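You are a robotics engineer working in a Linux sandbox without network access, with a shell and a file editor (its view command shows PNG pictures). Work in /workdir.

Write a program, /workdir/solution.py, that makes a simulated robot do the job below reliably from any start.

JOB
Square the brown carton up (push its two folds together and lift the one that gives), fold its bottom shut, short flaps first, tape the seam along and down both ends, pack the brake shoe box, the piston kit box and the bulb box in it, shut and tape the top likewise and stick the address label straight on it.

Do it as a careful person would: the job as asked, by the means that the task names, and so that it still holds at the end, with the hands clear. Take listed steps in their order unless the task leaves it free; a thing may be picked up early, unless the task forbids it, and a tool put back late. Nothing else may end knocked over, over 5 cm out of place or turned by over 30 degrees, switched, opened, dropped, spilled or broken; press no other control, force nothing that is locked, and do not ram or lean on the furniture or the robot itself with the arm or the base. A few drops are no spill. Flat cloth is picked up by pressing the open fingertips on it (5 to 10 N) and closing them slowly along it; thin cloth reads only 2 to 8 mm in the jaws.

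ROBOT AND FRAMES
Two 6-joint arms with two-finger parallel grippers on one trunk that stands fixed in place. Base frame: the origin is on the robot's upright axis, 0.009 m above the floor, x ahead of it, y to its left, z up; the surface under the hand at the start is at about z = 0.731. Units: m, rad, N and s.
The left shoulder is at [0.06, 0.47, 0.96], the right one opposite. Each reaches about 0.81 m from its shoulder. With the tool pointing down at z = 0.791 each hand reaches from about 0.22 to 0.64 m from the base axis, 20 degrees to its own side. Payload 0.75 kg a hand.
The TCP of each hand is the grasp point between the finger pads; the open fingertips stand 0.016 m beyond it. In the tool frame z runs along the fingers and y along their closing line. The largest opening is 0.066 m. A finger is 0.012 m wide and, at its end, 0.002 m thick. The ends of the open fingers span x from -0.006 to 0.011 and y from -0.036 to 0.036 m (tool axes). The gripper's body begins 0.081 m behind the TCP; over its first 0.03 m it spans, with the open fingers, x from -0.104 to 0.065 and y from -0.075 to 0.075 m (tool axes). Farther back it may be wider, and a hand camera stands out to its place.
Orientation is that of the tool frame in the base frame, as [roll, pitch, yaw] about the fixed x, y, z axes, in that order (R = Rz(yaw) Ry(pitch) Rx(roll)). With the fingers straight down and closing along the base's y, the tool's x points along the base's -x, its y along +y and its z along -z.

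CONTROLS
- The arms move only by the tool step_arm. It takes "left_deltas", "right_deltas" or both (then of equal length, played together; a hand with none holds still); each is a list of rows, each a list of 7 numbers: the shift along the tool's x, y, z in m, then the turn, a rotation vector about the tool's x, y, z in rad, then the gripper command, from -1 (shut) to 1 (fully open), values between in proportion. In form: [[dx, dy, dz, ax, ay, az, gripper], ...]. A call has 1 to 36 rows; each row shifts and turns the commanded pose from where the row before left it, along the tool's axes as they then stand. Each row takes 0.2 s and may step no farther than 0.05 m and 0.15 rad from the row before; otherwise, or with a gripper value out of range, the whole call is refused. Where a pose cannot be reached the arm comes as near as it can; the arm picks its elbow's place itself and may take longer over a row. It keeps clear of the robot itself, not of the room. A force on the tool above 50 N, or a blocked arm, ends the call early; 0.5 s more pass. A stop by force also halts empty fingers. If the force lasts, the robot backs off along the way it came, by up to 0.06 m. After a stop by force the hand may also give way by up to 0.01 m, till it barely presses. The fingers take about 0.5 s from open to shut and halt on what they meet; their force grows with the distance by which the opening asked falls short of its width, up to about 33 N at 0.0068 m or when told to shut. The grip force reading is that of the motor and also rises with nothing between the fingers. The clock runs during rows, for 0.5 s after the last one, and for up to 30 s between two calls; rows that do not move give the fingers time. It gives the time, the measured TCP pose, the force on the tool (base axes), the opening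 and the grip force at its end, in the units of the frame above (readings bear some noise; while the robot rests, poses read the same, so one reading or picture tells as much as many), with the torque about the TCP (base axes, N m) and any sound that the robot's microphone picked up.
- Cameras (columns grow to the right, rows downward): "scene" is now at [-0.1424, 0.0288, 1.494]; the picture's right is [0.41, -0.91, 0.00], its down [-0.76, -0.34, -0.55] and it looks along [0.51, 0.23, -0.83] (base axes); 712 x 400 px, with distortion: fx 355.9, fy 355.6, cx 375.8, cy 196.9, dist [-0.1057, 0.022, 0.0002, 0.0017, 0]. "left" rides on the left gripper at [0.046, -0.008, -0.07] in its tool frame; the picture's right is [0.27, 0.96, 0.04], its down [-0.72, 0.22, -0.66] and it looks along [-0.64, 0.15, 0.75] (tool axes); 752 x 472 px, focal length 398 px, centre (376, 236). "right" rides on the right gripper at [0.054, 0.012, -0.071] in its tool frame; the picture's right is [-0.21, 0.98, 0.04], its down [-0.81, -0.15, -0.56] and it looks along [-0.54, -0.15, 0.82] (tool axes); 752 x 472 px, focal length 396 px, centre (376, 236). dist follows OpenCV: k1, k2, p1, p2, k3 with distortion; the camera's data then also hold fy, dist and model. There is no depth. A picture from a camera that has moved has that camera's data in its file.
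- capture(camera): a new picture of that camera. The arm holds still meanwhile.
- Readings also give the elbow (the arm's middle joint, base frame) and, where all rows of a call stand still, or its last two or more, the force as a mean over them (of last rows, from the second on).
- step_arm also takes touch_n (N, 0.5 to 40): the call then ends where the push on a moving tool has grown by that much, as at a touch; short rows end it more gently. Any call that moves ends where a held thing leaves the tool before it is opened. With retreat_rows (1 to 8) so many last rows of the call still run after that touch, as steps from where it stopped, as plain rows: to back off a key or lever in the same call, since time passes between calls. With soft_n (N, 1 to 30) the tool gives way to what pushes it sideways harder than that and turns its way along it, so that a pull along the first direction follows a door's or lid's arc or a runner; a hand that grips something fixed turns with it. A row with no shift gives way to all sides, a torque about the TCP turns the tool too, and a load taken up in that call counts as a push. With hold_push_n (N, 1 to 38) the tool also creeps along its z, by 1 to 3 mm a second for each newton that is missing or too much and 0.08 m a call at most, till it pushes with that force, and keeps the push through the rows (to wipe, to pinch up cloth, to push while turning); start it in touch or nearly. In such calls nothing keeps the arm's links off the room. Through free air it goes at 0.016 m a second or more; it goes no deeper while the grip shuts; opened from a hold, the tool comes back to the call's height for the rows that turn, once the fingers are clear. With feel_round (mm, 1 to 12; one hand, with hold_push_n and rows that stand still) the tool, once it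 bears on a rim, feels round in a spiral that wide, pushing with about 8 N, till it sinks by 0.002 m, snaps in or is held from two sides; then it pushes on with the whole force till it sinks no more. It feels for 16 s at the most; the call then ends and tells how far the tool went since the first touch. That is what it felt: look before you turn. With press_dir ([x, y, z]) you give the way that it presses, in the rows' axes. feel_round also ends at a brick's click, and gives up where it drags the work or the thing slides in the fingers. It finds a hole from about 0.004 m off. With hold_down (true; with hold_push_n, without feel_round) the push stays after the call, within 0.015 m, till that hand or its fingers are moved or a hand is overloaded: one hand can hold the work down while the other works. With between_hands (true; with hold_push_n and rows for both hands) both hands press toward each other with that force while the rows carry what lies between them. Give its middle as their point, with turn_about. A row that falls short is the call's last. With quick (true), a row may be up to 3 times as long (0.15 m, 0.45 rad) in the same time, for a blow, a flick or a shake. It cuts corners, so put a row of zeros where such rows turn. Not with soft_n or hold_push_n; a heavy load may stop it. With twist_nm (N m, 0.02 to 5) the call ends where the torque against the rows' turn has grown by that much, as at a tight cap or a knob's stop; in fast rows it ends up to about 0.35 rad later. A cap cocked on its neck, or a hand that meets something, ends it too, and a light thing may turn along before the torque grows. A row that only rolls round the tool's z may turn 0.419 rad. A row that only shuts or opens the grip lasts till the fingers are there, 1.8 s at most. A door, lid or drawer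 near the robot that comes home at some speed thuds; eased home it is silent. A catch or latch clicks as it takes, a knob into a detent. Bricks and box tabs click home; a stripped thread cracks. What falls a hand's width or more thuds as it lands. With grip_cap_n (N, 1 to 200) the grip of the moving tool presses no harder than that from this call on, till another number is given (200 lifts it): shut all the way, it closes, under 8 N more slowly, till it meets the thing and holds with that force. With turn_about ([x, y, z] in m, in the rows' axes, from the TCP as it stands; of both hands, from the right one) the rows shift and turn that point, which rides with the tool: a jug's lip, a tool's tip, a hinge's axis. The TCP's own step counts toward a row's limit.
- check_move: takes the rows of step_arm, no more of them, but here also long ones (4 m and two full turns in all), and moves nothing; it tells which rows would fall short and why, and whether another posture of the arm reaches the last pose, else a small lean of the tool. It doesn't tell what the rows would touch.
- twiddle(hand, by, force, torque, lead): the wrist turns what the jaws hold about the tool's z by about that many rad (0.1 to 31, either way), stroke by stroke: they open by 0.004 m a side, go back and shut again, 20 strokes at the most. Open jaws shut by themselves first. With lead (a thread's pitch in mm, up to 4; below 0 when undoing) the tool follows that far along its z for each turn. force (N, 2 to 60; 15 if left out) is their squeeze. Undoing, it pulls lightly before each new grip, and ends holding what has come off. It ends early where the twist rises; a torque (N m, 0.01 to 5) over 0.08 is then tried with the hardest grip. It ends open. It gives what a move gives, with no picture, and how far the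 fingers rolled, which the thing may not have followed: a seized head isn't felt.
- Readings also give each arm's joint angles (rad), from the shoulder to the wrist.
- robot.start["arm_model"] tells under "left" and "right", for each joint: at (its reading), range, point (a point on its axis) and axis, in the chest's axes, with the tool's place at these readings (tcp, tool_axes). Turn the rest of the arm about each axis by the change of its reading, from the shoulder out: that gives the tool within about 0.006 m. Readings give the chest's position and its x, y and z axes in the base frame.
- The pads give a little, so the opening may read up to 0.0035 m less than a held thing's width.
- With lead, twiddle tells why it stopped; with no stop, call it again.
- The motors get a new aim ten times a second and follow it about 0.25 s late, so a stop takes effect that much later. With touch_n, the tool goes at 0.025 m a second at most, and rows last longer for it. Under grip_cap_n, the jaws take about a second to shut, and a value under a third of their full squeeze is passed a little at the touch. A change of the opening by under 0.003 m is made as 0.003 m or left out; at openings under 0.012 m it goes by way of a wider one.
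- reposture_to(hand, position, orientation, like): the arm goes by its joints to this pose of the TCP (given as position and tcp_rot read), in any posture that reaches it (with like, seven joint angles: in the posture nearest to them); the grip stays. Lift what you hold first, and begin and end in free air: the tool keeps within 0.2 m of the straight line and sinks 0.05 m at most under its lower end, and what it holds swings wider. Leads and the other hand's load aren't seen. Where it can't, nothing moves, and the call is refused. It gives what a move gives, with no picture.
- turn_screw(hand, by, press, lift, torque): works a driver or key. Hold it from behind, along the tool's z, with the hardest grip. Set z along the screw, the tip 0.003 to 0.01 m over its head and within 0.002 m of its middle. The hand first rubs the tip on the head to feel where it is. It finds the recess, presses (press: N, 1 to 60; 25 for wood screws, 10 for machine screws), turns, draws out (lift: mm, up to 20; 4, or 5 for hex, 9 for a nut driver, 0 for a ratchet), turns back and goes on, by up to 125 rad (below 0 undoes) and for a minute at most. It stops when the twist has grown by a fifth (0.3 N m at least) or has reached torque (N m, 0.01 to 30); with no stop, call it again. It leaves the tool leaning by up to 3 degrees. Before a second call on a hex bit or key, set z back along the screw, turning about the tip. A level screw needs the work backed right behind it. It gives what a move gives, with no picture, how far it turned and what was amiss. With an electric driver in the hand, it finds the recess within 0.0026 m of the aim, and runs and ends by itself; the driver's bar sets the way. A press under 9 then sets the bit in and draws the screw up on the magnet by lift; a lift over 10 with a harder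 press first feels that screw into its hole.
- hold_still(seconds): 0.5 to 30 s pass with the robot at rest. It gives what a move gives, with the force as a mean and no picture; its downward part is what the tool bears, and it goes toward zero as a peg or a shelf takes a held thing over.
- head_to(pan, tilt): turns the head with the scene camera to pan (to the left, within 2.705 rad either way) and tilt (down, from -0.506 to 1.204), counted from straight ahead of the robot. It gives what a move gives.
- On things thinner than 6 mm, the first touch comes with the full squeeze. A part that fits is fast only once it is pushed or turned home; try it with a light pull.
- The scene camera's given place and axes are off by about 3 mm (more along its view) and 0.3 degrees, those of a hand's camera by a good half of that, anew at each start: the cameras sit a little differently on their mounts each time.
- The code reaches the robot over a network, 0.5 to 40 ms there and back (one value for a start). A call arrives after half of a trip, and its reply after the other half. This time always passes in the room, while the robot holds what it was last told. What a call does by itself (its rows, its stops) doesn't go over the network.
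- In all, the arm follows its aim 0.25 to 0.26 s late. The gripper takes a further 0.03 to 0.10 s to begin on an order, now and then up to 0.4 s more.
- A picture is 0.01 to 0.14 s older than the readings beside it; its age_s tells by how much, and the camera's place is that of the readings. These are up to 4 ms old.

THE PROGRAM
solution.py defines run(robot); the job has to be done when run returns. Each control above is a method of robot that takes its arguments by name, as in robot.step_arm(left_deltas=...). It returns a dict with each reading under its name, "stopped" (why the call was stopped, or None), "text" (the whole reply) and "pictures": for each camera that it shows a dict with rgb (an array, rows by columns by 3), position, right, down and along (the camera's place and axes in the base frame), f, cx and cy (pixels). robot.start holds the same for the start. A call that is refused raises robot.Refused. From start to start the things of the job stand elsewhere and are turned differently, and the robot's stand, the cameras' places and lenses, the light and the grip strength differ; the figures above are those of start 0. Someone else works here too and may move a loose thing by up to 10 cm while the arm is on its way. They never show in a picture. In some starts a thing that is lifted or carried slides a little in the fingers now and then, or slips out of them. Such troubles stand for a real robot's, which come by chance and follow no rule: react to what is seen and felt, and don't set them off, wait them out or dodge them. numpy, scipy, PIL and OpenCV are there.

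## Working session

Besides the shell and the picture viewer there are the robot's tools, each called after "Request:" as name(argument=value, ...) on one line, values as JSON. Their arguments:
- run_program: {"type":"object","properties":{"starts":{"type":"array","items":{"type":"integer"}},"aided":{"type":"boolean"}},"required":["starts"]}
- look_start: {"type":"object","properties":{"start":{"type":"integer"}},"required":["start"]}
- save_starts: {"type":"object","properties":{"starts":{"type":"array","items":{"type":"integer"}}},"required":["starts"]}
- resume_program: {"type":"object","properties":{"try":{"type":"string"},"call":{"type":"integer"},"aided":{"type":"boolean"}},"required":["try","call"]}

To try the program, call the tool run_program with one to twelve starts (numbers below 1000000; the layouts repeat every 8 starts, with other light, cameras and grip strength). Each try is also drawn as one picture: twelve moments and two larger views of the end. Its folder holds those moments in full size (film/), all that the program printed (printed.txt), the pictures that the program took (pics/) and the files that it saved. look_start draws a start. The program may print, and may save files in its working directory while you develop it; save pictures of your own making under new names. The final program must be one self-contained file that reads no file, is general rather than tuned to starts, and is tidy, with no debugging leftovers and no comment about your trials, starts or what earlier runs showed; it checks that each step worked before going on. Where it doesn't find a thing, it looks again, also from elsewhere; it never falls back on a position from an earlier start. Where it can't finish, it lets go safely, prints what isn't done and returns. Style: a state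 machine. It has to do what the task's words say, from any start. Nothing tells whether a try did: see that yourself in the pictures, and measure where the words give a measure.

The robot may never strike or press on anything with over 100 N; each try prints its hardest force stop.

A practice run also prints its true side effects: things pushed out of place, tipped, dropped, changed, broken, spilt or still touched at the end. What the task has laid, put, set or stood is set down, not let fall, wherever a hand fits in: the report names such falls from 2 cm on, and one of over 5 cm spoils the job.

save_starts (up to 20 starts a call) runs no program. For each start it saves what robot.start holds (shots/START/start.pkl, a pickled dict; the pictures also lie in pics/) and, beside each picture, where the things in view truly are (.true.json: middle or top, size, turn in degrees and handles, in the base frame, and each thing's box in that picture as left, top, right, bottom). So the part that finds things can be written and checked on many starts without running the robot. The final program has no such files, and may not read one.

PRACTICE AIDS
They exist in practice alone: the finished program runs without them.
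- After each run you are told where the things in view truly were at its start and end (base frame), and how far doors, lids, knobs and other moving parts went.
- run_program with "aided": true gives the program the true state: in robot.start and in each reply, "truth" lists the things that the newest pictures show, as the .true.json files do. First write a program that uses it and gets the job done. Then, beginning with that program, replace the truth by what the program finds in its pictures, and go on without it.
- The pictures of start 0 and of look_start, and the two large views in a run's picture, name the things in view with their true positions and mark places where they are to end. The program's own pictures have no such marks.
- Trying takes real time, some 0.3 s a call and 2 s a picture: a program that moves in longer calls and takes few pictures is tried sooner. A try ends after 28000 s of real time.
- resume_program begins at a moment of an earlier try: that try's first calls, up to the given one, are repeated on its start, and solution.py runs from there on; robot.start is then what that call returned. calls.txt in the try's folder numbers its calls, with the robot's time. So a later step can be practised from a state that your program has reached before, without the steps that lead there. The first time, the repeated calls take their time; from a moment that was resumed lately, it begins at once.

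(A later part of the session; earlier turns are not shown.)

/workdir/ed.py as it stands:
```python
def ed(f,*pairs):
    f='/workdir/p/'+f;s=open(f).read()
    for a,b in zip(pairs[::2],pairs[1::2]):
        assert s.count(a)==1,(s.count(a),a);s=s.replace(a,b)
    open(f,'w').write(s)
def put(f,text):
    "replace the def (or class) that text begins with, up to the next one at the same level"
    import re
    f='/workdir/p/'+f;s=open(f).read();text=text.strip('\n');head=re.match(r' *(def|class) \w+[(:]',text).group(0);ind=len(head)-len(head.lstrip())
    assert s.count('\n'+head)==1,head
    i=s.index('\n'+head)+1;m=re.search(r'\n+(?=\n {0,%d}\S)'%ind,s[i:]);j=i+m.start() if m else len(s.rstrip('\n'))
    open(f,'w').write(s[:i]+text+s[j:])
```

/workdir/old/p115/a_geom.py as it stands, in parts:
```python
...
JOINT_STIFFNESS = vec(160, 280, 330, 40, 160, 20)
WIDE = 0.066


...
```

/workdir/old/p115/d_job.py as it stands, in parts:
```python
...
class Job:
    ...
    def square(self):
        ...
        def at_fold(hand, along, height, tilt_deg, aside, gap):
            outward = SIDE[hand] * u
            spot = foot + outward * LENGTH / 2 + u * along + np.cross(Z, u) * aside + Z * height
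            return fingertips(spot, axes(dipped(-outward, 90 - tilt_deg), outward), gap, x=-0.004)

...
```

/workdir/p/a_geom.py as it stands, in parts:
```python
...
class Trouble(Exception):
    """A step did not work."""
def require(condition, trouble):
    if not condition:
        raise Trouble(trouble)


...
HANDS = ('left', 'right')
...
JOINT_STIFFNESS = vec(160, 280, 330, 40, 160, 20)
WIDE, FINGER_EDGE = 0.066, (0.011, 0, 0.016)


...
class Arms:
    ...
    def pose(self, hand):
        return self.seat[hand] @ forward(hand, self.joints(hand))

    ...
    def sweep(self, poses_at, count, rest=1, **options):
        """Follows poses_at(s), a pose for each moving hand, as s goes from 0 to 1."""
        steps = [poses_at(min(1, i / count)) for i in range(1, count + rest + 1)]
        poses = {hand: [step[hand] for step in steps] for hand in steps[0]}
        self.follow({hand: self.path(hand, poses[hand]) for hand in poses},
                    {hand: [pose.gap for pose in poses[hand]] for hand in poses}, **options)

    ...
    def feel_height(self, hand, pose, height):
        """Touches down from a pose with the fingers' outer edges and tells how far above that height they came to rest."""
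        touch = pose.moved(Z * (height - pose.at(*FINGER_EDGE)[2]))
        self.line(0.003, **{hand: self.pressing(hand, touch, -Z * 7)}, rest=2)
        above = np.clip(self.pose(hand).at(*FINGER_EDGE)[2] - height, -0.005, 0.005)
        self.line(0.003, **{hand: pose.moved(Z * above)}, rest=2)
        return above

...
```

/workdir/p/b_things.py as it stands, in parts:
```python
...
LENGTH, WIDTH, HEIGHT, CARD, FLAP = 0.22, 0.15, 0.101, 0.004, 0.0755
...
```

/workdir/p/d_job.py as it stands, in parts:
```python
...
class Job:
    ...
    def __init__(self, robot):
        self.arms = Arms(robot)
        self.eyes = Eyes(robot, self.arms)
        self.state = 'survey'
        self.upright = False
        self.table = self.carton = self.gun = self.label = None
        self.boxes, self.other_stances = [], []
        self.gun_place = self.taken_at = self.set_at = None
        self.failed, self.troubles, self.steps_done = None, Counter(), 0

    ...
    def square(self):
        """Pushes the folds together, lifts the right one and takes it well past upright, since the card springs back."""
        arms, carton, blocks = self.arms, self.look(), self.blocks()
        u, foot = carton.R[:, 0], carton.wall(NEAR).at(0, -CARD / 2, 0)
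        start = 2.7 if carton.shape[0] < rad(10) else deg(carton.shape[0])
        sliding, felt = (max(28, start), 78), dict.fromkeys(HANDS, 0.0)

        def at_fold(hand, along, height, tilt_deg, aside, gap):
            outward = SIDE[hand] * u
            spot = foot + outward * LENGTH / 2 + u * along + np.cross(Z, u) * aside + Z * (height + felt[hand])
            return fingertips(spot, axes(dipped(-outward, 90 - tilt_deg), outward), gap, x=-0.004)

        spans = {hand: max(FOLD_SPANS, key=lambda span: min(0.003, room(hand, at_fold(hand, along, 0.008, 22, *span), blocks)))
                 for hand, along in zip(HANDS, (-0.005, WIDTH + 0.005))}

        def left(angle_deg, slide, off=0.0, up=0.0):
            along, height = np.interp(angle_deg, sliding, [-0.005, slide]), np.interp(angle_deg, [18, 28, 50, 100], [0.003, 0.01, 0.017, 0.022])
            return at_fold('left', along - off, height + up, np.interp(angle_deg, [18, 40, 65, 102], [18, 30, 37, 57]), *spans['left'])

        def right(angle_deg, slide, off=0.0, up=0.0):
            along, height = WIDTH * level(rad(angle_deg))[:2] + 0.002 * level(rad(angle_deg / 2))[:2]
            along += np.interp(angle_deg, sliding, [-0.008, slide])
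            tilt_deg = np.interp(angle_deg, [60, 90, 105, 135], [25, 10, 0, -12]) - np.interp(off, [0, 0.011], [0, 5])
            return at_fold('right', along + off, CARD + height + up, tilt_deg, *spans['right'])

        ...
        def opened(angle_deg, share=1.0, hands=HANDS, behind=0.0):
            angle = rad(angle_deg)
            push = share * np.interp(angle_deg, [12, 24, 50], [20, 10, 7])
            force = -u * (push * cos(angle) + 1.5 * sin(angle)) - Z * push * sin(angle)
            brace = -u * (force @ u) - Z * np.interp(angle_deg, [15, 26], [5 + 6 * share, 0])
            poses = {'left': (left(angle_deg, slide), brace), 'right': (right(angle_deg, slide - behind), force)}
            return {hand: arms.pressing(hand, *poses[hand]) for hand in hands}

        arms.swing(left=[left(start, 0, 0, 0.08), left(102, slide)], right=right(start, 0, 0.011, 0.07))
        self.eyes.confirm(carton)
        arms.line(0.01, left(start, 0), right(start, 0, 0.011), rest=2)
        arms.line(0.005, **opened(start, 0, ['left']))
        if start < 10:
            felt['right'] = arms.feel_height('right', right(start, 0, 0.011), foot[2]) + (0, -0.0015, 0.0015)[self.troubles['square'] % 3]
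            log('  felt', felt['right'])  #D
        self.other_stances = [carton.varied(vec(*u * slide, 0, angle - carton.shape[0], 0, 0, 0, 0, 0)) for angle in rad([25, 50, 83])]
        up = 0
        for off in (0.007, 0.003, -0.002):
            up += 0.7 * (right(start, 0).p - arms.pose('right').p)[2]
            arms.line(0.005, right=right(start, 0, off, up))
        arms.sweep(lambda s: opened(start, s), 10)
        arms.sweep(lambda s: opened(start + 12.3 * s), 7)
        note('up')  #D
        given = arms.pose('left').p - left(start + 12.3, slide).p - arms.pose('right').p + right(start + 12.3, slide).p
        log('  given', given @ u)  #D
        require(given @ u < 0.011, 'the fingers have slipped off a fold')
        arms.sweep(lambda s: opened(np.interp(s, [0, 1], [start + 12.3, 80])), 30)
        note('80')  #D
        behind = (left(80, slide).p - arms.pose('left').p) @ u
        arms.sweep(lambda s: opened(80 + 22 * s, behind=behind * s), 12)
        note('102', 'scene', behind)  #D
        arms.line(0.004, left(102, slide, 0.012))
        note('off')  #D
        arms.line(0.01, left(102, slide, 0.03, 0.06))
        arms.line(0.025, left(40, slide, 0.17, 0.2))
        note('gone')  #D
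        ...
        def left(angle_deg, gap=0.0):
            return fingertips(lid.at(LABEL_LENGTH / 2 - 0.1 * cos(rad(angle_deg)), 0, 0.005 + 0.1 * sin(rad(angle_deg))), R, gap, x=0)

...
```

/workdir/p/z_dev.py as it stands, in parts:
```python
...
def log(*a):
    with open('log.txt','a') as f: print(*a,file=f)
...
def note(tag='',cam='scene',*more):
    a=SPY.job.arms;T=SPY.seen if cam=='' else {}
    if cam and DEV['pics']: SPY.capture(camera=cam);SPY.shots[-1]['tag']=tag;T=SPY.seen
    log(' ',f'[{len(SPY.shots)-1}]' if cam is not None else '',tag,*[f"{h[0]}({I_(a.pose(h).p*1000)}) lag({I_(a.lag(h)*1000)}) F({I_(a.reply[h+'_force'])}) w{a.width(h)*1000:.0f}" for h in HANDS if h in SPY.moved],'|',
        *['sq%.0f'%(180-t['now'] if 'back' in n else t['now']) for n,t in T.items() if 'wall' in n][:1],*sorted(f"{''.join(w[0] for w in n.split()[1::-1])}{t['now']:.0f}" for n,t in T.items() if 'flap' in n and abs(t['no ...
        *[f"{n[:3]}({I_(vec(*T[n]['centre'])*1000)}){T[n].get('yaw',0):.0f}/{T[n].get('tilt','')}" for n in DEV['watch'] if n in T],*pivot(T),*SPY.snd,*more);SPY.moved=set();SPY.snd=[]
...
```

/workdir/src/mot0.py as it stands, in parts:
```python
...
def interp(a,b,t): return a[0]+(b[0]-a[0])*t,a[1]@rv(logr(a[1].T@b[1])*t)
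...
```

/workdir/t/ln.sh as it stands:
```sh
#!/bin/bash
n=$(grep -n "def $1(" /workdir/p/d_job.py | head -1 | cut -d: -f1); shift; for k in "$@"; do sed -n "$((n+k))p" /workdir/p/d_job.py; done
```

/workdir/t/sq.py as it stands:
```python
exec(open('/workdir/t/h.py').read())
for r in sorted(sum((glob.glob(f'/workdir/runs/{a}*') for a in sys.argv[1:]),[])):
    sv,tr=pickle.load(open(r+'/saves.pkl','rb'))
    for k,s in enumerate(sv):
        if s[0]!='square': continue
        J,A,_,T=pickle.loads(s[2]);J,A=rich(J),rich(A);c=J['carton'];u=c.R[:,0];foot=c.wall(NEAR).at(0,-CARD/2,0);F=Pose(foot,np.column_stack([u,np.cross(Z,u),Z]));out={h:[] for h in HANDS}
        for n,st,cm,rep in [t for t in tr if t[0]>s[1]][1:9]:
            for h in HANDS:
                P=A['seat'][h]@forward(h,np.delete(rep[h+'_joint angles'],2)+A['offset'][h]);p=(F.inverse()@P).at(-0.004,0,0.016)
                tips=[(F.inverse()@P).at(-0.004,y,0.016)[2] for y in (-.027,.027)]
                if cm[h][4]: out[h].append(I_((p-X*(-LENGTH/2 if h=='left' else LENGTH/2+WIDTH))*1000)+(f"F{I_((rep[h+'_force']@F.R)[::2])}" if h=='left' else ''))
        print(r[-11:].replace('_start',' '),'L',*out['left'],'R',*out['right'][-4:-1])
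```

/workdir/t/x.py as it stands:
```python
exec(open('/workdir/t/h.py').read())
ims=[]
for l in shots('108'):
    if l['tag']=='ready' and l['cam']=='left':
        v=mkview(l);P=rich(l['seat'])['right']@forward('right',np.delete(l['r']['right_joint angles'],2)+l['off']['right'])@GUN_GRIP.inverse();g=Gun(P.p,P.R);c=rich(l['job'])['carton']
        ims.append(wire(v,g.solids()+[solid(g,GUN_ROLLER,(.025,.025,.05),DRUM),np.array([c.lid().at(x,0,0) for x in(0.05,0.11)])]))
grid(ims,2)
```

Request:
run_program(starts=[39,37,49,43], aided=true)

```text
start 39: the program ran to its end; ended at 96 s after 59 calls; force stops 0; side effects: pa carton is still touched; pa carton left is still touched; picture: runs/119_start39/film.png
truly, at the start (base frame, m): brown carton middle [0.45, -0.101, 0.735], turned -104.0 degrees; brake shoe box middle [0.383, 0.111, 0.753], turned -89.0 degrees; brown carton inside top [0.406, -0.091, 0.812], turned -104.0 degrees; piston kit box middle [0.535, 0.115, 0.755], turned 61.0 degrees; bulb box middle [0.459, 0.134, 0.751], turned 67.0 degrees; address label middle [0.654, 0.095, 0.808], turned -104.0 degrees; brown carton left bottom flap middle [0.376, -0.047, 0.742], turned to 0.0 degrees (shut 90.0, open 0.0); brown carton back bottom flap middle [0.327, -0.225, 0.744], turned to 0.0 degrees (shut 90.0, open 0.0); brown carton left wall middle [0.458, -0.067, 0.742], turned to 2.0 degrees (shut 90.0, open 0.0); brown carton back wall middle [0.413, -0.247, 0.744], turned to 178.0 degrees (shut 90.0, open 0.0); brown carton front bottom flap middle [0.363, -0.08, 0.735], turned to 0.0 degrees (shut 90.0, open 0.0); label feeder middle [0.679, 0.088, 0.771], turned -104.0 degrees; brown carton left top flap middle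 [0.54, -0.088, 0.742], turned to 0.0 degrees (shut 90.0, open 0.0); brown carton back top flap middle [0.499, -0.269, 0.744], turned to 0.0 degrees (shut 90.0, open 0.0); brown carton front top flap middle [0.536, -0.123, 0.735], turned to 0.0 degrees (shut 90.0, open 0.0)
truly, at the end (base frame, m): brake shoe box middle [0.383, 0.111, 0.753], turned -89.0 degrees; brown carton inside top [0.399, -0.103, 0.812], turned -102.0 degrees; piston kit box middle [0.535, 0.115, 0.755], turned 61.0 degrees; bulb box middle [0.459, 0.134, 0.751], turned 67.0 degrees; address label middle [0.654, 0.095, 0.808], turned -104.0 degrees; brown carton right wall middle [0.404, -0.293, 0.737], turned to 2.0 degrees (shut 90.0, open 0.0); brown carton left wall middle [0.45, -0.078, 0.742], turned to 2.0 degrees (shut 90.0, open 0.0); brown carton back wall middle [0.412, -0.259, 0.744], turned to 178.0 degrees (shut 90.0, open 0.0); brown carton left top flap middle [0.533, -0.095, 0.742], turned to 0.0 degrees (shut 90.0, open 0.0); brown carton back bottom flap middle [0.325, -0.24, 0.744], turned to 0.0 degrees (shut 90.0, open 0.0); brown carton left bottom flap middle [0.367, -0.06, 0.742], turned to 0.0 degrees (shut 90.0, open 0.0); brown carton back top flap middle [0.498, -0.277, 0.744], turned to 0.2 degrees (shut 90.0, open 0.0); brown carton front top flap middle [0.53, -0.131, 0.735], turned to 0.2 degrees (shut 90.0, open 0.0); brown carton front bottom flap middle [0.356, -0.093, 0.735], turned to 0.0 degrees (shut 90.0, open 0.0); red tape gun middle [0.412, -0.496, 0.762], turned -112.0 degrees; label feeder middle [0.679, 0.088, 0.771], turned -104.0 degrees
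truly, parts that move: brown carton left bottom flap turns from 90 (shut) to 0 (open) degrees: 0 at the start, 0 to 0 on the way, 0 at the end; brown carton back bottom flap turns from 90 (shut) to 0 (open) degrees: 0 at the start, 0 to 0 on the way, 0 at the end; brown carton left wall turns from 90 (shut) to 0 (open) degrees: 2 at the start, 2 to 2 on the way, 2 at the end; brown carton back wall turns from 90 (shut) to 0 (open) degrees: 178 at the start, 178 to 178 on the way, 178 at the end; brown carton front bottom flap turns from 90 (shut) to 0 (open) degrees: 0 at the start, 0 to 0 on the way, 0 at the end; brown carton left top flap turns from 90 (shut) to 0 (open) degrees: 0 at the start, 0 to 0 on the way, 0 at the end; brown carton back top flap turns from 90 (shut) to 0 (open) degrees: 0 at the start, 0 to 0.2 on the way, 0.2 at the end; brown carton front top flap turns from 90 (shut) to 0 (open) degrees: 0 at the start, 0 to 0.2 on the way, 0.2 at the end
square: the fingers have slipped off a fold

start 37: the program ran to its end; ended at 124 s after 76 calls; force stops 0; side effects: none; picture: runs/119_start37/film.png
truly, at the start (base frame, m): brown carton middle [0.446, -0.056, 0.748], turned -101.0 degrees; brake shoe box middle [0.664, 0.099, 0.766], turned 97.0 degrees; brown carton inside top [0.402, -0.047, 0.825], turned -101.0 degrees; piston kit box middle [0.432, 0.139, 0.768], turned 97.0 degrees; bulb box middle [0.569, 0.195, 0.764], turned -89.0 degrees; address label middle [0.741, 0.217, 0.822], turned -128.0 degrees; brown carton back bottom flap middle [0.329, -0.185, 0.757], turned to 0.0 degrees (shut 90.0, open 0.0); brown carton back wall middle [0.416, -0.203, 0.757], turned to 178.0 degrees (shut 90.0,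 open 0.0); brown carton front bottom flap middle [0.359, -0.038, 0.748], turned to 0.0 degrees (shut 90.0, open 0.0); brown carton left bottom flap middle [0.369, -0.005, 0.755], turned to 0.0 degrees (shut 90.0, open 0.0); brown carton left wall middle [0.453, -0.022, 0.755], turned to 2.0 degrees (shut 90.0, open 0.0); brown carton back top flap middle [0.503, -0.22, 0.757], turned to 0.0 degrees (shut 90.0, open 0.0); brown carton front top flap middle [0.533, -0.074, 0.748], turned to 0.0 degrees (shut 90.0, open 0.0); brown carton left top flap middle [0.536, -0.038, 0.755], turned to 0.0 degrees (shut 90.0, open 0.0); red tape gun middle [0.481, -0.432, 0.776], turned 28.0 degrees
truly, at the end (base frame, m): brown carton middle [0.441, -0.062, 0.748], turned -101.0 degrees; brake shoe box middle [0.664, 0.099, 0.766], turned 97.0 degrees; brown carton inside top [0.397, -0.053, 0.825], turned -101.0 degrees; piston kit box middle [0.432, 0.139, 0.768], turned 97.0 degrees; bulb box middle [0.569, 0.195, 0.764], turned -89.0 degrees; address label middle [0.741, 0.217, 0.822], turned -128.0 degrees; brown carton right bottom flap middle [0.334, -0.168, 0.824], turned to 0.0 degrees (shut 90.0, open 0.0); brown carton right wall middle [0.417, -0.184, 0.824], turned to 80.5 degrees (shut 90.0, open 0.0); brown carton back bottom flap middle [0.349, -0.069, 0.9], turned to 0.0 degrees (shut 90.0, open 0.0); brown carton back wall middle [0.436, -0.086, 0.9], turned to 99.5 degrees (shut 90.0, open 0.0); brown carton right top flap middle [0.501, -0.199, 0.824], turned to 0.0 degrees (shut 90.0, open 0.0); brown carton back top flap middle [0.523, -0.102, 0.9], turned to 0.0 degrees (shut 90.0, open 0.0); red tape gun middle [0.481, -0.432, 0.776], turned 28.0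 degrees; brown carton left bottom flap middle [0.376, 0.052, 0.825], turned to -0.0 degrees (shut 90.0, open 0.0); brown carton left wall middle [0.459, 0.036, 0.825], turned to 80.5 degrees (shut 90.0, open 0.0)
truly, parts that move: brown carton back bottom flap turns from 90 (shut) to 0 (open) degrees: 0 at the start, 0 to 0 on the way, 0 at the end; brown carton back wall turns from 90 (shut) to 0 (open) degrees: 178 at the start, 45 to 178 on the way, 99.5 at the end; brown carton front bottom flap turns from 90 (shut) to 0 (open) degrees: 0 at the start, 0 to 0 on the way, 0 at the end; brown carton left bottom flap turns from 90 (shut) to 0 (open) degrees: 0 at the start, 0 to 0 on the way, -0 at the end; brown carton left wall turns from 90 (shut) to 0 (open) degrees: 2 at the start, 2 to 135 on the way, 80.5 at the end; brown carton back top flap turns from 90 (shut) to 0 (open) degrees: 0 at the start, 0 to 0 on the way, 0 at the end; brown carton front top flap turns from 90 (shut) to 0 (open) degrees: 0 at the start, 0 to 0.3 on the way, 0.3 at the end; brown carton left top flap turns from 90 (shut) to 0 (open) degrees: 0 at the start, 0 to 0 on the way, -0 at the end

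start 49: the program ran to its end; ended at 97 s after 65 calls; force stops 0; side effects: the hand isn't clear of pa carton; picture: runs/119_start49/film.png
truly, at the start (base frame, m): brown carton middle [0.342, 0.053, 0.75], turned -64.0 degrees; brake shoe box middle [0.297, 0.317, 0.769], turned -70.0 degrees; brown carton inside top [0.302, 0.033, 0.827], turned -64.0 degrees; piston kit box middle [0.38, 0.297, 0.77], turned -79.0 degrees; bulb box middle [0.448, 0.305, 0.767], turned -91.0 degrees; address label middle [0.546, 0.308, 0.824], turned -106.0 degrees; brown carton back wall middle [0.408, -0.082, 0.759], turned to 178.0 degrees (shut 90.0, open 0.0); brown carton back bottom flap middle [0.328, -0.121, 0.759], turned to 0.0 degrees (shut 90.0, open 0.0); brown carton left wall middle [0.326, 0.084, 0.757], turned to 2.0 degrees (shut 90.0, open 0.0); brown carton front bottom flap middle [0.262, 0.014, 0.75], turned to 0.0 degrees (shut 90.0, open 0.0); brown carton left bottom flap middle [0.25, 0.047, 0.757], turned to 0.0 degrees (shut 90.0, open 0.0); brown carton back top flap middle [0.488, -0.042, 0.759], turned to 0.0 degrees (shut 90.0, open 0.0); brown carton front top flap middle [0.422, 0.092, 0.75], turned to 0.0 degrees (shut 90.0, open 0.0); brown carton left top flap middle [0.403, 0.122, 0.757], turned to 0.0 degrees (shut 90.0, open 0.0); carton leaflet middle [0.689, -0.02, 0.881], turned -89.0 degrees; label feeder middle [0.571, 0.301, 0.786], turned -106.0 degrees
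truly, at the end (base frame, m): brake shoe box middle [0.297, 0.317, 0.769], turned -70.0 degrees; brown carton inside top [0.305, 0.026, 0.827], turned -64.0 degrees; piston kit box middle [0.38, 0.297, 0.77], turned -79.0 degrees; bulb box middle [0.448, 0.305, 0.767], turned -91.0 degrees; address label middle [0.546, 0.308, 0.824], turned -106.0 degrees; brown carton right wall middle [0.427, -0.12, 0.753], turned to 2.0 degrees (shut 90.0, open 0.0); brown carton back wall middle [0.412, -0.088, 0.759], turned to 178.0 degrees (shut 90.0, open 0.0); brown carton left wall middle [0.329, 0.078, 0.757], turned to 2.0 degrees (shut 90.0, open 0.0); brown carton right top flap middle [0.503, -0.082, 0.753], turned to 0.0 degrees (shut 90.0, open 0.0); brown carton back bottom flap middle [0.332, -0.127, 0.759], turned to 0.0 degrees (shut 90.0, open 0.0); brown carton left bottom flap middle [0.253, 0.04, 0.757], turned to 0.0 degrees (shut 90.0, open 0.0); brown carton left top flap middle [0.406, 0.115, 0.757], turned to 0.0 degrees (shut 90.0, open 0.0); brown carton back top flap middle [0.491, -0.049, 0.759], turned to 0.0 degrees (shut 90.0, open 0.0); brown carton front bottom flap middle [0.265, 0.007, 0.75], turned to -0.0 degrees (shut 90.0, open 0.0); brown carton front top flap middle [0.425, 0.086, 0.75], turned to -0.0 degrees (shut 90.0, open 0.0); red tape gun middle [0.474, -0.348, 0.777], turned 41.0 degrees
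truly, parts that move: brown carton back wall turns from 90 (shut) to 0 (open) degrees: 178 at the start, 178 to 178 on the way, 178 at the end; brown carton back bottom flap turns from 90 (shut) to 0 (open) degrees: 0 at the start, 0 to 0 on the way, 0 at the end; brown carton left wall turns from 90 (shut) to 0 (open) degrees: 2 at the start, 2 to 2 on the way, 2 at the end; brown carton front bottom flap turns from 90 (shut) to 0 (open) degrees: 0 at the start, 0 to 0 on the way, -0 at the end; brown carton left bottom flap turns from 90 (shut) to 0 (open) degrees: 0 at the start, 0 to 0 on the way, 0 at the end; brown carton back top flap turns from 90 (shut) to 0 (open) degrees: 0 at the start, 0 to 0 on the way, 0 at the end; brown carton front top flap turns from 90 (shut) to 0 (open) degrees: 0 at the start, 0 to 0 on the way, -0 at the end; brown carton left top flap turns from 90 (shut) to 0 (open) degrees: 0 at the start, 0 to 0 on the way, 0 at the end
square: the fingers have slipped off a fold

start 43: the program ran to its end; ended at 128 s after 79 calls; force stops 0; side effects: none; picture: runs/119_start43/film.png
truly, at the start (base frame, m): brown carton middle [0.428, 0.043, 0.735], turned -87.0 degrees; brake shoe box middle [0.302, 0.265, 0.755], turned -77.0 degrees; brown carton inside top [0.383, 0.041, 0.811], turned -87.0 degrees; piston kit box middle [0.388, 0.317, 0.757], turned -77.0 degrees; bulb box middle [0.465, 0.276, 0.753], turned -92.0 degrees; address label middle [0.573, 0.283, 0.808], turned -82.0 degrees; brown carton front bottom flap middle [0.339, 0.038, 0.735], turned to 0.0 degrees (shut 90.0, open 0.0); brown carton left bottom flap middle [0.341, 0.074, 0.741], turned to 0.0 degrees (shut 90.0, open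 0.0); brown carton back bottom flap middle [0.348, -0.111, 0.744], turned to 0.0 degrees (shut 90.0, open 0.0); brown carton left wall middle [0.426, 0.078, 0.741], turned to 2.0 degrees (shut 90.0, open 0.0); brown carton back wall middle [0.436, -0.106, 0.744], turned to 178.0 degrees (shut 90.0, open 0.0); brown carton left top flap middle [0.511, 0.083, 0.741], turned to 0.0 degrees (shut 90.0, open 0.0); brown carton front top flap middle [0.517, 0.048, 0.735], turned to 0.0 degrees (shut 90.0, open 0.0); brown carton back top flap middle [0.525, -0.101, 0.744], turned to 0.0 degrees (shut 90.0, open 0.0); label feeder middle [0.598, 0.287, 0.77], turned -82.0 degrees; carton leaflet middle [0.701, -0.019, 0.866], turned -90.0 degrees
truly, at the end (base frame, m): brown carton middle [0.433, -0.039, 0.735], turned -87.0 degrees; brake shoe box middle [0.302, 0.265, 0.755], turned -77.0 degrees; brown carton inside top [0.388, -0.041, 0.811], turned -87.0 degrees; piston kit box middle [0.388, 0.317, 0.757], turned -77.0 degrees; bulb box middle [0.465, 0.276, 0.753], turned -92.0 degrees; address label middle [0.573, 0.283, 0.808], turned -82.0 degrees; brown carton right bottom flap middle [0.355, -0.169, 0.81], turned to -0.0 degrees (shut 90.0, open 0.0); brown carton back bottom flap middle [0.346, -0.07, 0.886], turned to 0.0 degrees (shut 90.0, open 0.0); brown carton right wall middle [0.44, -0.164, 0.81], turned to 79.9 degrees (shut 90.0, open 0.0); brown carton back wall middle [0.434, -0.065, 0.886], turned to 100.1 degrees (shut 90.0, open 0.0); brown carton right top flap middle [0.525, -0.158, 0.81], turned to -0.0 degrees (shut 90.0, open 0.0); red tape gun middle [0.512, -0.348, 0.762], turned -6.0 degrees; brown carton back top flap middle [0.523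, -0.06, 0.886], turned to 0.0 degrees (shut 90.0, open 0.0); brown carton left bottom flap middle [0.342, 0.055, 0.811], turned to -0.0 degrees (shut 90.0, open 0.0); brown carton left wall middle [0.427, 0.06, 0.811], turned to 79.9 degrees (shut 90.0, open 0.0)
truly, parts that move: brown carton front bottom flap turns from 90 (shut) to 0 (open) degrees: 0 at the start, 0 to 0 on the way, 0 at the end; brown carton left bottom flap turns from 90 (shut) to 0 (open) degrees: 0 at the start, 0 to 0 on the way, -0 at the end; brown carton back bottom flap turns from 90 (shut) to 0 (open) degrees: 0 at the start, 0 to 0 on the way, 0 at the end; brown carton left wall turns from 90 (shut) to 0 (open) degrees: 2 at the start, 2 to 135 on the way, 79.9 at the end; brown carton back wall turns from 90 (shut) to 0 (open) degrees: 178 at the start, 45 to 178 on the way, 100.1 at the end; brown carton left top flap turns from 90 (shut) to 0 (open) degrees: 0 at the start, 0 to 0 on the way, 0 at the end; brown carton front top flap turns from 90 (shut) to 0 (open) degrees: 0 at the start, 0 to 0.2 on the way, 0.2 at the end; brown carton back top flap turns from 90 (shut) to 0 (open) degrees: 0 at the start, 0 to 0 on the way, 0 at the end
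```

```bash
cd /workdir && for s in 39 37 49 43; do grep -h "felt\|given\|look cart" runs/119_start$s/log.txt | sed -E 's/ [lr]\(.*//' | tr '\n' ' '; echo; done; sed -i 's/\[1:9\]/[1:11]/; s/\[-4:-1\]/[-8:]/' t/sq.py; python3 t/sq.py 119 | cut -c1-250; grep -n "class Carton" -A62 p/b_things.py | head -90
```

```text
  [22] look carto(431,-175,739,-104) by(0,0,0) 2,2,0,0,1,2 0.98 | sq2   [23] look carto(431,-175,739,-104) by(0,0,0) 2,2,0,0,1,2 0.98   felt 8.66071801747248e-05   given 0.030596317775815184 
  [24] look carto(431,-127,753,-101) by(0,0,0) 2,3,0,1,0,2 1.00 | sq2   [25] look carto(431,-127,753,-101) by(0,0,0) 2,3,0,1,0,2 1.00   felt 0.0004598073914603429   given 0.002320252095072877   [32] look carto(436,-73,825,-101) by(5,54,0) 82,2,4,-1,2,2 0.86 
  [26] look carto(378,-17,756,-64) by(0,0,0) 2,3,-2,0,-1,1 0.91 | sq2   [27] look carto(377,-17,756,-64) by(0,0,0) 2,3,-2,0,-1,2 0.90   felt 0.0005793915147612738   given 0.04627070304880853 
  [26] look carto(439,-30,738,-86) by(0,0,0) 2,2,0,1,1,1 1.00 | bro(428,43,735)-87/0   [27] look carto(438,-30,739,-86) by(0,0,0) 2,3,0,1,1,2 1.00   felt 0.00011542962425648007   given 0.0008300946487600951   [34] look carto(437,-50,810,-86) by(-2,-20,0) 81,4,3,-6,0,1 0.96 
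119 37 L -4,15,3F-3,5 -4,16,3F6,14 -4,16,4F-30,15 -4,16,3F-22,13 57,15,15F0,1 R 6,1,6 7,0,9 1,1,12 -3,2,12 -7,2,11 -8,1,11 -12,2,41 -61,0,151
119 39 L -4,2,5F1,3 -4,2,4F3,10 -2,0,4F-32,16 13,-8,5F-2,13 R 5,-10,11 6,-11,5 6,-11,10 1,-10,12 -2,-10,10 -6,-9,11 -7,-9,11 -24,-15,45
119 43 L -5,-1,6F-9,12 -5,0,6F-1,17 -6,0,6F-34,24 -5,0,6F-21,26 108,-1,16F-3,1 R 6,0,5 5,1,9 0,0,11 -3,2,12 -7,0,9 -8,2,11 -12,2,41 -11,1,151
119 49 L -3,0,5F1,6 -3,0,5F-1,7 -2,-2,4F-19,4 7,-2,8F2,3 R 3,1,12 4,0,6 3,-1,7 -1,1,12 -3,3,15 -7,2,11 -13,3,14 -47,-7,41
97:class Carton(Thing):
98-    """p is the tube's middle; R has x along the long walls and z toward the end that is worked on.
99-
100-    shape holds the angle between the walls, those of the four flaps at that end and that of the other end's near flap."""
101-    name: str = 'carton'
102-    colour = BROWN
103-    spread = (0.02, 0.02, 0, 0.2, 0.1, 0.15, 0.15, 0.15, 0.15, 0.04)
104-
105-    def wall(self, side):
106-        """The middle of a wall, with x along it and y inward."""
107-        along = (X, level(self.shape[0]), -X, -level(self.shape[0]))
108-        R = self.R @ turn(Z, heading(along[side]))
109-        return Pose(self.p + self.R @ along[side - 1] * (WIDTH, LENGTH)[side % 2] / 2 - R[:, 1] * CARD / 2, R)
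110-
111-    def flap(self, side, angle, end=1):
112-        """The middle of a flap's crease, with z along the flap as it stands at that angle."""
113-        wall = self.wall(side)
114-        return Pose(wall.at(0, 0, end * (HEIGHT / 2 - CARD * (side % 2))), wall.R @ turn(X, -end * angle))
115-
116-    def varied(self, change):
117-        """As the angle between the walls changes, the near wall stays where it is."""
118-        moved, reshaped = super().varied(change[:4]), super().varied(change)
119-        return replace(reshaped, p=reshaped.p + moved.wall(NEAR).p - reshaped.wall(NEAR).p)
120-
121-    def flap_deg(self, side):
122-        return deg(self.shape[1 + side])
123-
124-    def folded(self, *flaps_deg):
125-        return replace(self, shape=vec(self.shape[0], *rad(flaps_deg), self.shape[5]))
126-
127-    def corners(self):
128-        """Its corners as they bear on the table: each flap either straight or shut."""
129-        return np.vstack(replace(self, shape=vec(self.shape[0], *np.pi / 2 * (self.shape[1:] > 1))).solids())
130-
131-    def sprung_back(self):
132-        return self.folded(*np.minimum(deg(self.shape[1:5]), (48, 88, 0.55 * self.flap_deg(FAR) if self.flap_deg(FAR) > 60 else 50, 88)))
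133-
134-    def lid(self):
135-        """The middle of the seam once the flaps are shut."""
136-        return Pose(self.at(0, 0, (HEIGHT + CARD) / 2), self.R)
137-
138-    def solids(self):
139-        panels = []
140-        for side, length in enumerate((LENGTH, WIDTH) * 2):
141-            panels.append(solid(self.wall(side), 0, (length, CARD, HEIGHT - 2 * CARD * (side % 2))))
142-            for end, angle in ((1, self.shape[1 + side]), (-1, np.pi / 2 if self.shape[5] > 1 else self.shape[5] * (side == NEAR))):
143-                panels.append(solid(self.flap(side, angle, end), Z * end * FLAP / 2, (length - 0.0063, CARD, FLAP)))
144-        return panels
145-
146-    def blocks(self):
147-        corners = (np.vstack(self.solids()) - self.p) @ self.R
148-        return [solid(self, (corners.max(0) + corners.min(0)) / 2, np.ptp(corners, axis=0))]
149-
150-
151-class Box(Thing):
152-    """p is the middle of its foot; shape is its size over the usual one."""
153-    surround, likeness, turn_deg = 7, 0.72, 90
154-    spread = (0.01, 0.01, 0, 0.2, 0.04)
155-
156-    @property
157-    def colour(self):
158-        return BOXES[self.name][0]
159-
```

```bash
cd /workdir && cp old/p115/a_geom.py /tmp/x.py; cat > /tmp/e.py <<'E'
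from ed import *
import re
s=open('p/a_geom.py').read()
s=re.sub(r"    def feel_height.*?return above\n\n","",s,flags=re.S).replace("WIDE, FINGER_EDGE = 0.066, (0.011, 0, 0.016)\n","WIDE = 0.066\n");open('p/a_geom.py','w').write(s)
ed('d_job.py',
"""        sliding, felt = (max(28, start), 78), dict.fromkeys(HANDS, 0.0)
""","""        sliding = max(28, start), 78
""",
"np.cross(Z, u) * aside + Z * (height + felt[hand])","np.cross(Z, u) * aside + Z * height",
"CARD + height + up","np.interp(angle_deg, [10, 40], [self.fold_height, CARD]) + height + up",
"""        if start < 10:
            felt['right'] = arms.feel_height('right', right(start, 0, 0.011), foot[2]) + (0, -0.0015, 0.0015)[self.troubles['square'] % 3]
            log('  felt', felt['right'])  #D
""","",
"[18, 40, 65, 102], [18, 30, 37, 57]","[10, 18, 40, 65, 102], [11, 18, 30, 37, 57]",
"        self.boxes, self.other_stances = [], []\n","        self.boxes, self.other_stances, self.fold_height = [], [], 0.0\n",
"""        for off in (0.007, 0.003, -0.002):
            up += 0.7 *""","""        for off in (0.008, 0.006, 0.004, 0.002, -0.001):
            up += 0.6 *""",
"""        arms.sweep(lambda s: opened(start + 12.3 * s), 7)
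        note('up')  #D
        given = arms.pose('left').p - left(start + 12.3, slide).p - arms.pose('right').p + right(start + 12.3, slide).p
        log('  given', given @ u)  #D
        require(given @ u < 0.011, 'the fingers have slipped off a fold')
        arms.sweep(lambda s: opened(np.interp(s, [0, 1], [start + 12.3, 80])), 30)
""","""        for angle_deg in (start + 12, start + 24):
            arms.sweep(lambda s: opened(angle_deg - 12 * (1 - s)), 7)
            given = (arms.pose('left').p - left(angle_deg, slide).p - arms.pose('right').p + right(angle_deg, slide).p) @ u
            log('  given', round(given, 4))  #D
            if not -0.006 < given < 0.011:
                self.fold_height -= 0.001 * np.sign(given)
                raise Trouble('the fingers have slipped off a fold' if given > 0 else 'the carton has come up flat')
        arms.sweep(lambda s: opened(np.interp(s, [0, 1], [start + 24, 80])), 25)
""")
E
python3 - < /tmp/e.py; ./mk2 -stop check_square -q; grep -n "def arm_solids" -A22 p/b_things.py
```

```text
45:def arm_solids(hand, q, gap):
46-    base = turn(Z, SIDE[hand] * q[0])
47-    upper = Pose(SHOULDER[hand], base @ turn(Y, q[1] + ELBOW_CRANK))
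48-    lower = Pose(upper.at(0, 0, UPPER_ARM), base @ turn(Y, q[1] + q[2]))
49-    return hand_solids(forward(hand, q), gap) + [solid(link, Z * 0.14, (0.07, 0.08, 0.36)) for link in (lower, upper)]
50-
51-
52-def distance(points, block):
53-    """How near the points come to a solid made from CUBE; below zero if one is inside."""
54-    edges = block[[4, 2, 1]] - block[0]
55-    lengths = norm(edges, axis=1)
56-    beyond = np.abs((points - block.mean(0)) @ edges.T) / lengths - lengths / 2
57-    return np.min(norm(np.maximum(beyond, 0), axis=1) + np.minimum(beyond.max(1), 0))
58-
59-
60-def room(hand, pose, blocks):
61-    """The least of a hand pose's margins: to the end of its reach, to its joints' ends and to the blocks."""
62-    reach = spare_reach(hand, pose) - 0.008
63-    if reach <= 0:
64-        return reach
65-    points = solid(pose, 0, 1, hand_points(round(pose.gap or 0, 3)))
66-    return min(reach, max(map(joint_room, postures(hand, pose))) / 6, *(distance(points, block) for block in (DECK, *blocks)))
67-
```

Request:
run_program(starts=[37,49,43])

```text
start 37: the program ran to its end; ended at 93 s after 61 calls; force stops 0; side effects: pa carton is still touched; pa carton right is still touched; pa carton left is still touched; picture: runs/120_start37/film.png
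truly, at the start (base frame, m): brown carton middle [0.446, -0.056, 0.748], turned -101.0 degrees; brake shoe box middle [0.664, 0.099, 0.766], turned 97.0 degrees; brown carton inside top [0.402, -0.047, 0.825], turned -101.0 degrees; piston kit box middle [0.432, 0.139, 0.768], turned 97.0 degrees; bulb box middle [0.569, 0.195, 0.764], turned -89.0 degrees; address label middle [0.741, 0.217, 0.822], turned -128.0 degrees; brown carton back bottom flap middle [0.329, -0.185, 0.757], turned to 0.0 degrees (shut 90.0, open 0.0); brown carton back wall middle [0.416, -0.203, 0.757], turned to 178.0 degrees (shut 90.0, open 0.0); brown carton front bottom flap middle [0.359, -0.038, 0.748], turned to 0.0 degrees (shut 90.0, open 0.0); brown carton left bottom flap middle [0.369, -0.005, 0.755], turned to 0.0 degrees (shut 90.0, open 0.0); brown carton left wall middle [0.453, -0.022, 0.755], turned to 2.0 degrees (shut 90.0, open 0.0); brown carton back top flap middle [0.503, -0.22, 0.757], turned to 0.0 degrees (shut 90.0, open 0.0); brown carton front top flap middle [0.533, -0.074, 0.748], turned to 0.0 degrees (shut 90.0, open 0.0); brown carton left top flap middle [0.536, -0.038, 0.755], turned to 0.0 degrees (shut 90.0, open 0.0); red tape gun middle [0.481, -0.432, 0.776], turned 28.0 degrees
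truly, at the end (base frame, m): brake shoe box middle [0.664, 0.099, 0.766], turned 97.0 degrees; brown carton inside top [0.408, -0.023, 0.844], turned -102.0 degrees; piston kit box middle [0.432, 0.139, 0.768], turned 97.0 degrees; bulb box middle [0.569, 0.195, 0.764], turned -89.0 degrees; address label middle [0.741, 0.217, 0.822], turned -128.0 degrees; brown carton left wall middle [0.456, -0.01, 0.768], turned to 2.0 degrees (shut 90.0, open 0.0); brown carton right wall middle [0.411, -0.223, 0.801], turned to 2.0 degrees (shut 90.0, open 0.0); brown carton left top flap middle [0.539, -0.027, 0.768], turned to 0.0 degrees (shut 90.0, open 0.0); brown carton right top flap middle [0.494, -0.241, 0.8], turned to -0.0 degrees (shut 90.0, open 0.0); brown carton back wall middle [0.418, -0.188, 0.801], turned to 178.0 degrees (shut 90.0, open 0.0); brown carton right bottom flap middle [0.328, -0.205, 0.801], turned to -0.0 degrees (shut 90.0, open 0.0); brown carton left bottom flap middle [0.373, 0.008, 0.769], turned to 0.0 degrees (shut 90.0, open 0.0); brown carton front top flap middle [0.535, -0.063, 0.767], turned to 0.3 degrees (shut 90.0, open 0.0); brown carton back top flap middle [0.505, -0.206, 0.801], turned to 0.0 degrees (shut 90.0, open 0.0); brown carton back bottom flap middle [0.331, -0.169, 0.802], turned to 0.0 degrees (shut 90.0, open 0.0); brown carton front bottom flap middle [0.362, -0.026, 0.768], turned to -0.0 degrees (shut 90.0, open 0.0)
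truly, parts that move: brown carton back bottom flap turns from 90 (shut) to 0 (open) degrees: 0 at the start, 0 to 0 on the way, 0 at the end; brown carton back wall turns from 90 (shut) to 0 (open) degrees: 178 at the start, 178 to 178 on the way, 178 at the end; brown carton front bottom flap turns from 90 (shut) to 0 (open) degrees: 0 at the start, 0 to 0 on the way, -0 at the end; brown carton left bottom flap turns from 90 (shut) to 0 (open) degrees: 0 at the start, 0 to 0 on the way, 0 at the end; brown carton left wall turns from 90 (shut) to 0 (open) degrees: 2 at the start, 2 to 2 on the way, 2 at the end; brown carton back top flap turns from 90 (shut) to 0 (open) degrees: 0 at the start, 0 to 0 on the way, 0 at the end; brown carton front top flap turns from 90 (shut) to 0 (open) degrees: 0 at the start, 0 to 0.3 on the way, 0.3 at the end; brown carton left top flap turns from 90 (shut) to 0 (open) degrees: 0 at the start, 0 to 0 on the way, 0 at the end
square: the carton has come up flat

start 49: the program ran to its end; ended at 97 s after 64 calls; force stops 0; side effects: pa carton is still touched; pa carton right is still touched; pa carton left is still touched; picture: runs/120_start49/film.png
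truly, at the start (base frame, m): brown carton middle [0.342, 0.053, 0.75], turned -64.0 degrees; brake shoe box middle [0.297, 0.317, 0.769], turned -70.0 degrees; brown carton inside top [0.302, 0.033, 0.827], turned -64.0 degrees; piston kit box middle [0.38, 0.297, 0.77], turned -79.0 degrees; bulb box middle [0.448, 0.305, 0.767], turned -91.0 degrees; address label middle [0.546, 0.308, 0.824], turned -106.0 degrees; brown carton back wall middle [0.408, -0.082, 0.759], turned to 178.0 degrees (shut 90.0, open 0.0); brown carton back bottom flap middle [0.328, -0.121, 0.759], turned to 0.0 degrees (shut 90.0, open 0.0); brown carton left wall middle [0.326, 0.084, 0.757], turned to 2.0 degrees (shut 90.0, open 0.0); brown carton front bottom flap middle [0.262, 0.014, 0.75], turned to 0.0 degrees (shut 90.0, open 0.0); brown carton left bottom flap middle [0.25, 0.047, 0.757], turned to 0.0 degrees (shut 90.0, open 0.0); brown carton back top flap middle [0.488, -0.042, 0.759], turned to 0.0 degrees (shut 90.0, open 0.0); brown carton front top flap middle [0.422, 0.092, 0.75], turned to 0.0 degrees (shut 90.0, open 0.0); brown carton left top flap middle [0.403, 0.122, 0.757], turned to 0.0 degrees (shut 90.0, open 0.0); carton leaflet middle [0.689, -0.02, 0.881], turned -89.0 degrees; label feeder middle [0.571, 0.301, 0.786], turned -106.0 degrees
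truly, at the end (base frame, m): brake shoe box middle [0.297, 0.317, 0.769], turned -70.0 degrees; brown carton inside top [0.293, 0.051, 0.845], turned -64.0 degrees; piston kit box middle [0.38, 0.297, 0.77], turned -79.0 degrees; bulb box middle [0.448, 0.305, 0.767], turned -91.0 degrees; address label middle [0.546, 0.308, 0.824], turned -106.0 degrees; brown carton left wall middle [0.323, 0.091, 0.77], turned to 2.0 degrees (shut 90.0, open 0.0); brown carton right wall middle [0.418, -0.105, 0.802], turned to 2.0 degrees (shut 90.0, open 0.0); brown carton left bottom flap middle [0.247, 0.054, 0.77], turned to 0.0 degrees (shut 90.0, open 0.0); brown carton left top flap middle [0.4, 0.128, 0.77], turned to 0.0 degrees (shut 90.0, open 0.0); brown carton right top flap middle [0.495, -0.068, 0.802], turned to -0.0 degrees (shut 90.0, open 0.0); brown carton back wall middle [0.403, -0.072, 0.803], turned to 178.0 degrees (shut 90.0, open 0.0); brown carton right bottom flap middle [0.342, -0.142, 0.802], turned to -0.0 degrees (shut 90.0, open 0.0); brown carton front bottom flap middle [0.259, 0.021, 0.769], turned to -0.0 degrees (shut 90.0, open 0.0); brown carton front top flap middle [0.419, 0.098, 0.769], turned to 0.3 degrees (shut 90.0, open 0.0); brown carton back top flap middle [0.483, -0.034, 0.803], turned to 0.0 degrees (shut 90.0, open 0.0); brown carton back bottom flap middle [0.323, -0.111, 0.803], turned to 0.0 degrees (shut 90.0, open 0.0)
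truly, parts that move: brown carton back wall turns from 90 (shut) to 0 (open) degrees: 178 at the start, 178 to 178 on the way, 178 at the end; brown carton back bottom flap turns from 90 (shut) to 0 (open) degrees: 0 at the start, 0 to 0 on the way, 0 at the end; brown carton left wall turns from 90 (shut) to 0 (open) degrees: 2 at the start, 2 to 2 on the way, 2 at the end; brown carton front bottom flap turns from 90 (shut) to 0 (open) degrees: 0 at the start, 0 to 0 on the way, -0 at the end; brown carton left bottom flap turns from 90 (shut) to 0 (open) degrees: 0 at the start, 0 to 0 on the way, 0 at the end; brown carton back top flap turns from 90 (shut) to 0 (open) degrees: 0 at the start, 0 to 0 on the way, 0 at the end; brown carton front top flap turns from 90 (shut) to 0 (open) degrees: 0 at the start, 0 to 0.3 on the way, 0.3 at the end; brown carton left top flap turns from 90 (shut) to 0 (open) degrees: 0 at the start, 0 to 0 on the way, 0 at the end
square: the carton has come up flat

start 43: the program ran to its end; ended at 127 s after 74 calls; force stops 0; side effects: none; picture: runs/120_start43/film.png
truly, at the start (base frame, m): brown carton middle [0.428, 0.043, 0.735], turned -87.0 degrees; brake shoe box middle [0.302, 0.265, 0.755], turned -77.0 degrees; brown carton inside top [0.383, 0.041, 0.811], turned -87.0 degrees; piston kit box middle [0.388, 0.317, 0.757], turned -77.0 degrees; bulb box middle [0.465, 0.276, 0.753], turned -92.0 degrees; address label middle [0.573, 0.283, 0.808], turned -82.0 degrees; brown carton front bottom flap middle [0.339, 0.038, 0.735], turned to 0.0 degrees (shut 90.0, open 0.0); brown carton left bottom flap middle [0.341, 0.074, 0.741], turned to 0.0 degrees (shut 90.0, open 0.0);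 brown carton back bottom flap middle [0.348, -0.111, 0.744], turned to 0.0 degrees (shut 90.0, open 0.0); brown carton left wall middle [0.426, 0.078, 0.741], turned to 2.0 degrees (shut 90.0, open 0.0); brown carton back wall middle [0.436, -0.106, 0.744], turned to 178.0 degrees (shut 90.0, open 0.0); brown carton left top flap middle [0.511, 0.083, 0.741], turned to 0.0 degrees (shut 90.0, open 0.0); brown carton front top flap middle [0.517, 0.048, 0.735], turned to 0.0 degrees (shut 90.0, open 0.0); brown carton back top flap middle [0.525, -0.101, 0.744], turned to 0.0 degrees (shut 90.0, open 0.0); label feeder middle [0.598, 0.287, 0.77], turned -82.0 degrees; carton leaflet middle [0.701, -0.019, 0.866], turned -90.0 degrees
truly, at the end (base frame, m): brown carton middle [0.433, -0.03, 0.735], turned -87.0 degrees; brake shoe box middle [0.302, 0.265, 0.755], turned -77.0 degrees; brown carton inside top [0.389, -0.033, 0.811], turned -87.0 degrees; piston kit box middle [0.388, 0.317, 0.757], turned -77.0 degrees; bulb box middle [0.465, 0.276, 0.753], turned -92.0 degrees; address label middle [0.573, 0.283, 0.808], turned -82.0 degrees; brown carton right bottom flap middle [0.356, -0.16, 0.81], turned to -0.0 degrees (shut 90.0, open 0.0); brown carton back bottom flap middle [0.346, -0.062, 0.886], turned to 0.0 degrees (shut 90.0, open 0.0); brown carton right wall middle [0.441, -0.155, 0.81], turned to 79.6 degrees (shut 90.0, open 0.0); brown carton back wall middle [0.435, -0.057, 0.886], turned to 100.4 degrees (shut 90.0, open 0.0); red tape gun middle [0.512, -0.348, 0.762], turned -6.0 degrees; brown carton right top flap middle [0.525, -0.15, 0.81], turned to -0.0 degrees (shut 90.0, open 0.0); brown carton left bottom flap middle [0.343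, 0.063, 0.811], turned to -0.0 degrees (shut 90.0, open 0.0); brown carton back top flap middle [0.524, -0.052, 0.886], turned to 0.0 degrees (shut 90.0, open 0.0); brown carton left wall middle [0.427, 0.068, 0.811], turned to 79.6 degrees (shut 90.0, open 0.0)
truly, parts that move: brown carton front bottom flap turns from 90 (shut) to 0 (open) degrees: 0 at the start, 0 to 0 on the way, 0 at the end; brown carton left bottom flap turns from 90 (shut) to 0 (open) degrees: 0 at the start, 0 to 0 on the way, -0 at the end; brown carton back bottom flap turns from 90 (shut) to 0 (open) degrees: 0 at the start, 0 to 0 on the way, 0 at the end; brown carton left wall turns from 90 (shut) to 0 (open) degrees: 2 at the start, 2 to 135 on the way, 79.6 at the end; brown carton back wall turns from 90 (shut) to 0 (open) degrees: 178 at the start, 45 to 178 on the way, 100.4 at the end; brown carton left top flap turns from 90 (shut) to 0 (open) degrees: 0 at the start, 0 to 0 on the way, -0 at the end; brown carton front top flap turns from 90 (shut) to 0 (open) degrees: 0 at the start, 0 to 0.2 on the way, 0.1 at the end; brown carton back top flap turns from 90 (shut) to 0 (open) degrees: 0 at the start, 0 to 0 on the way, 0 at the end
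```

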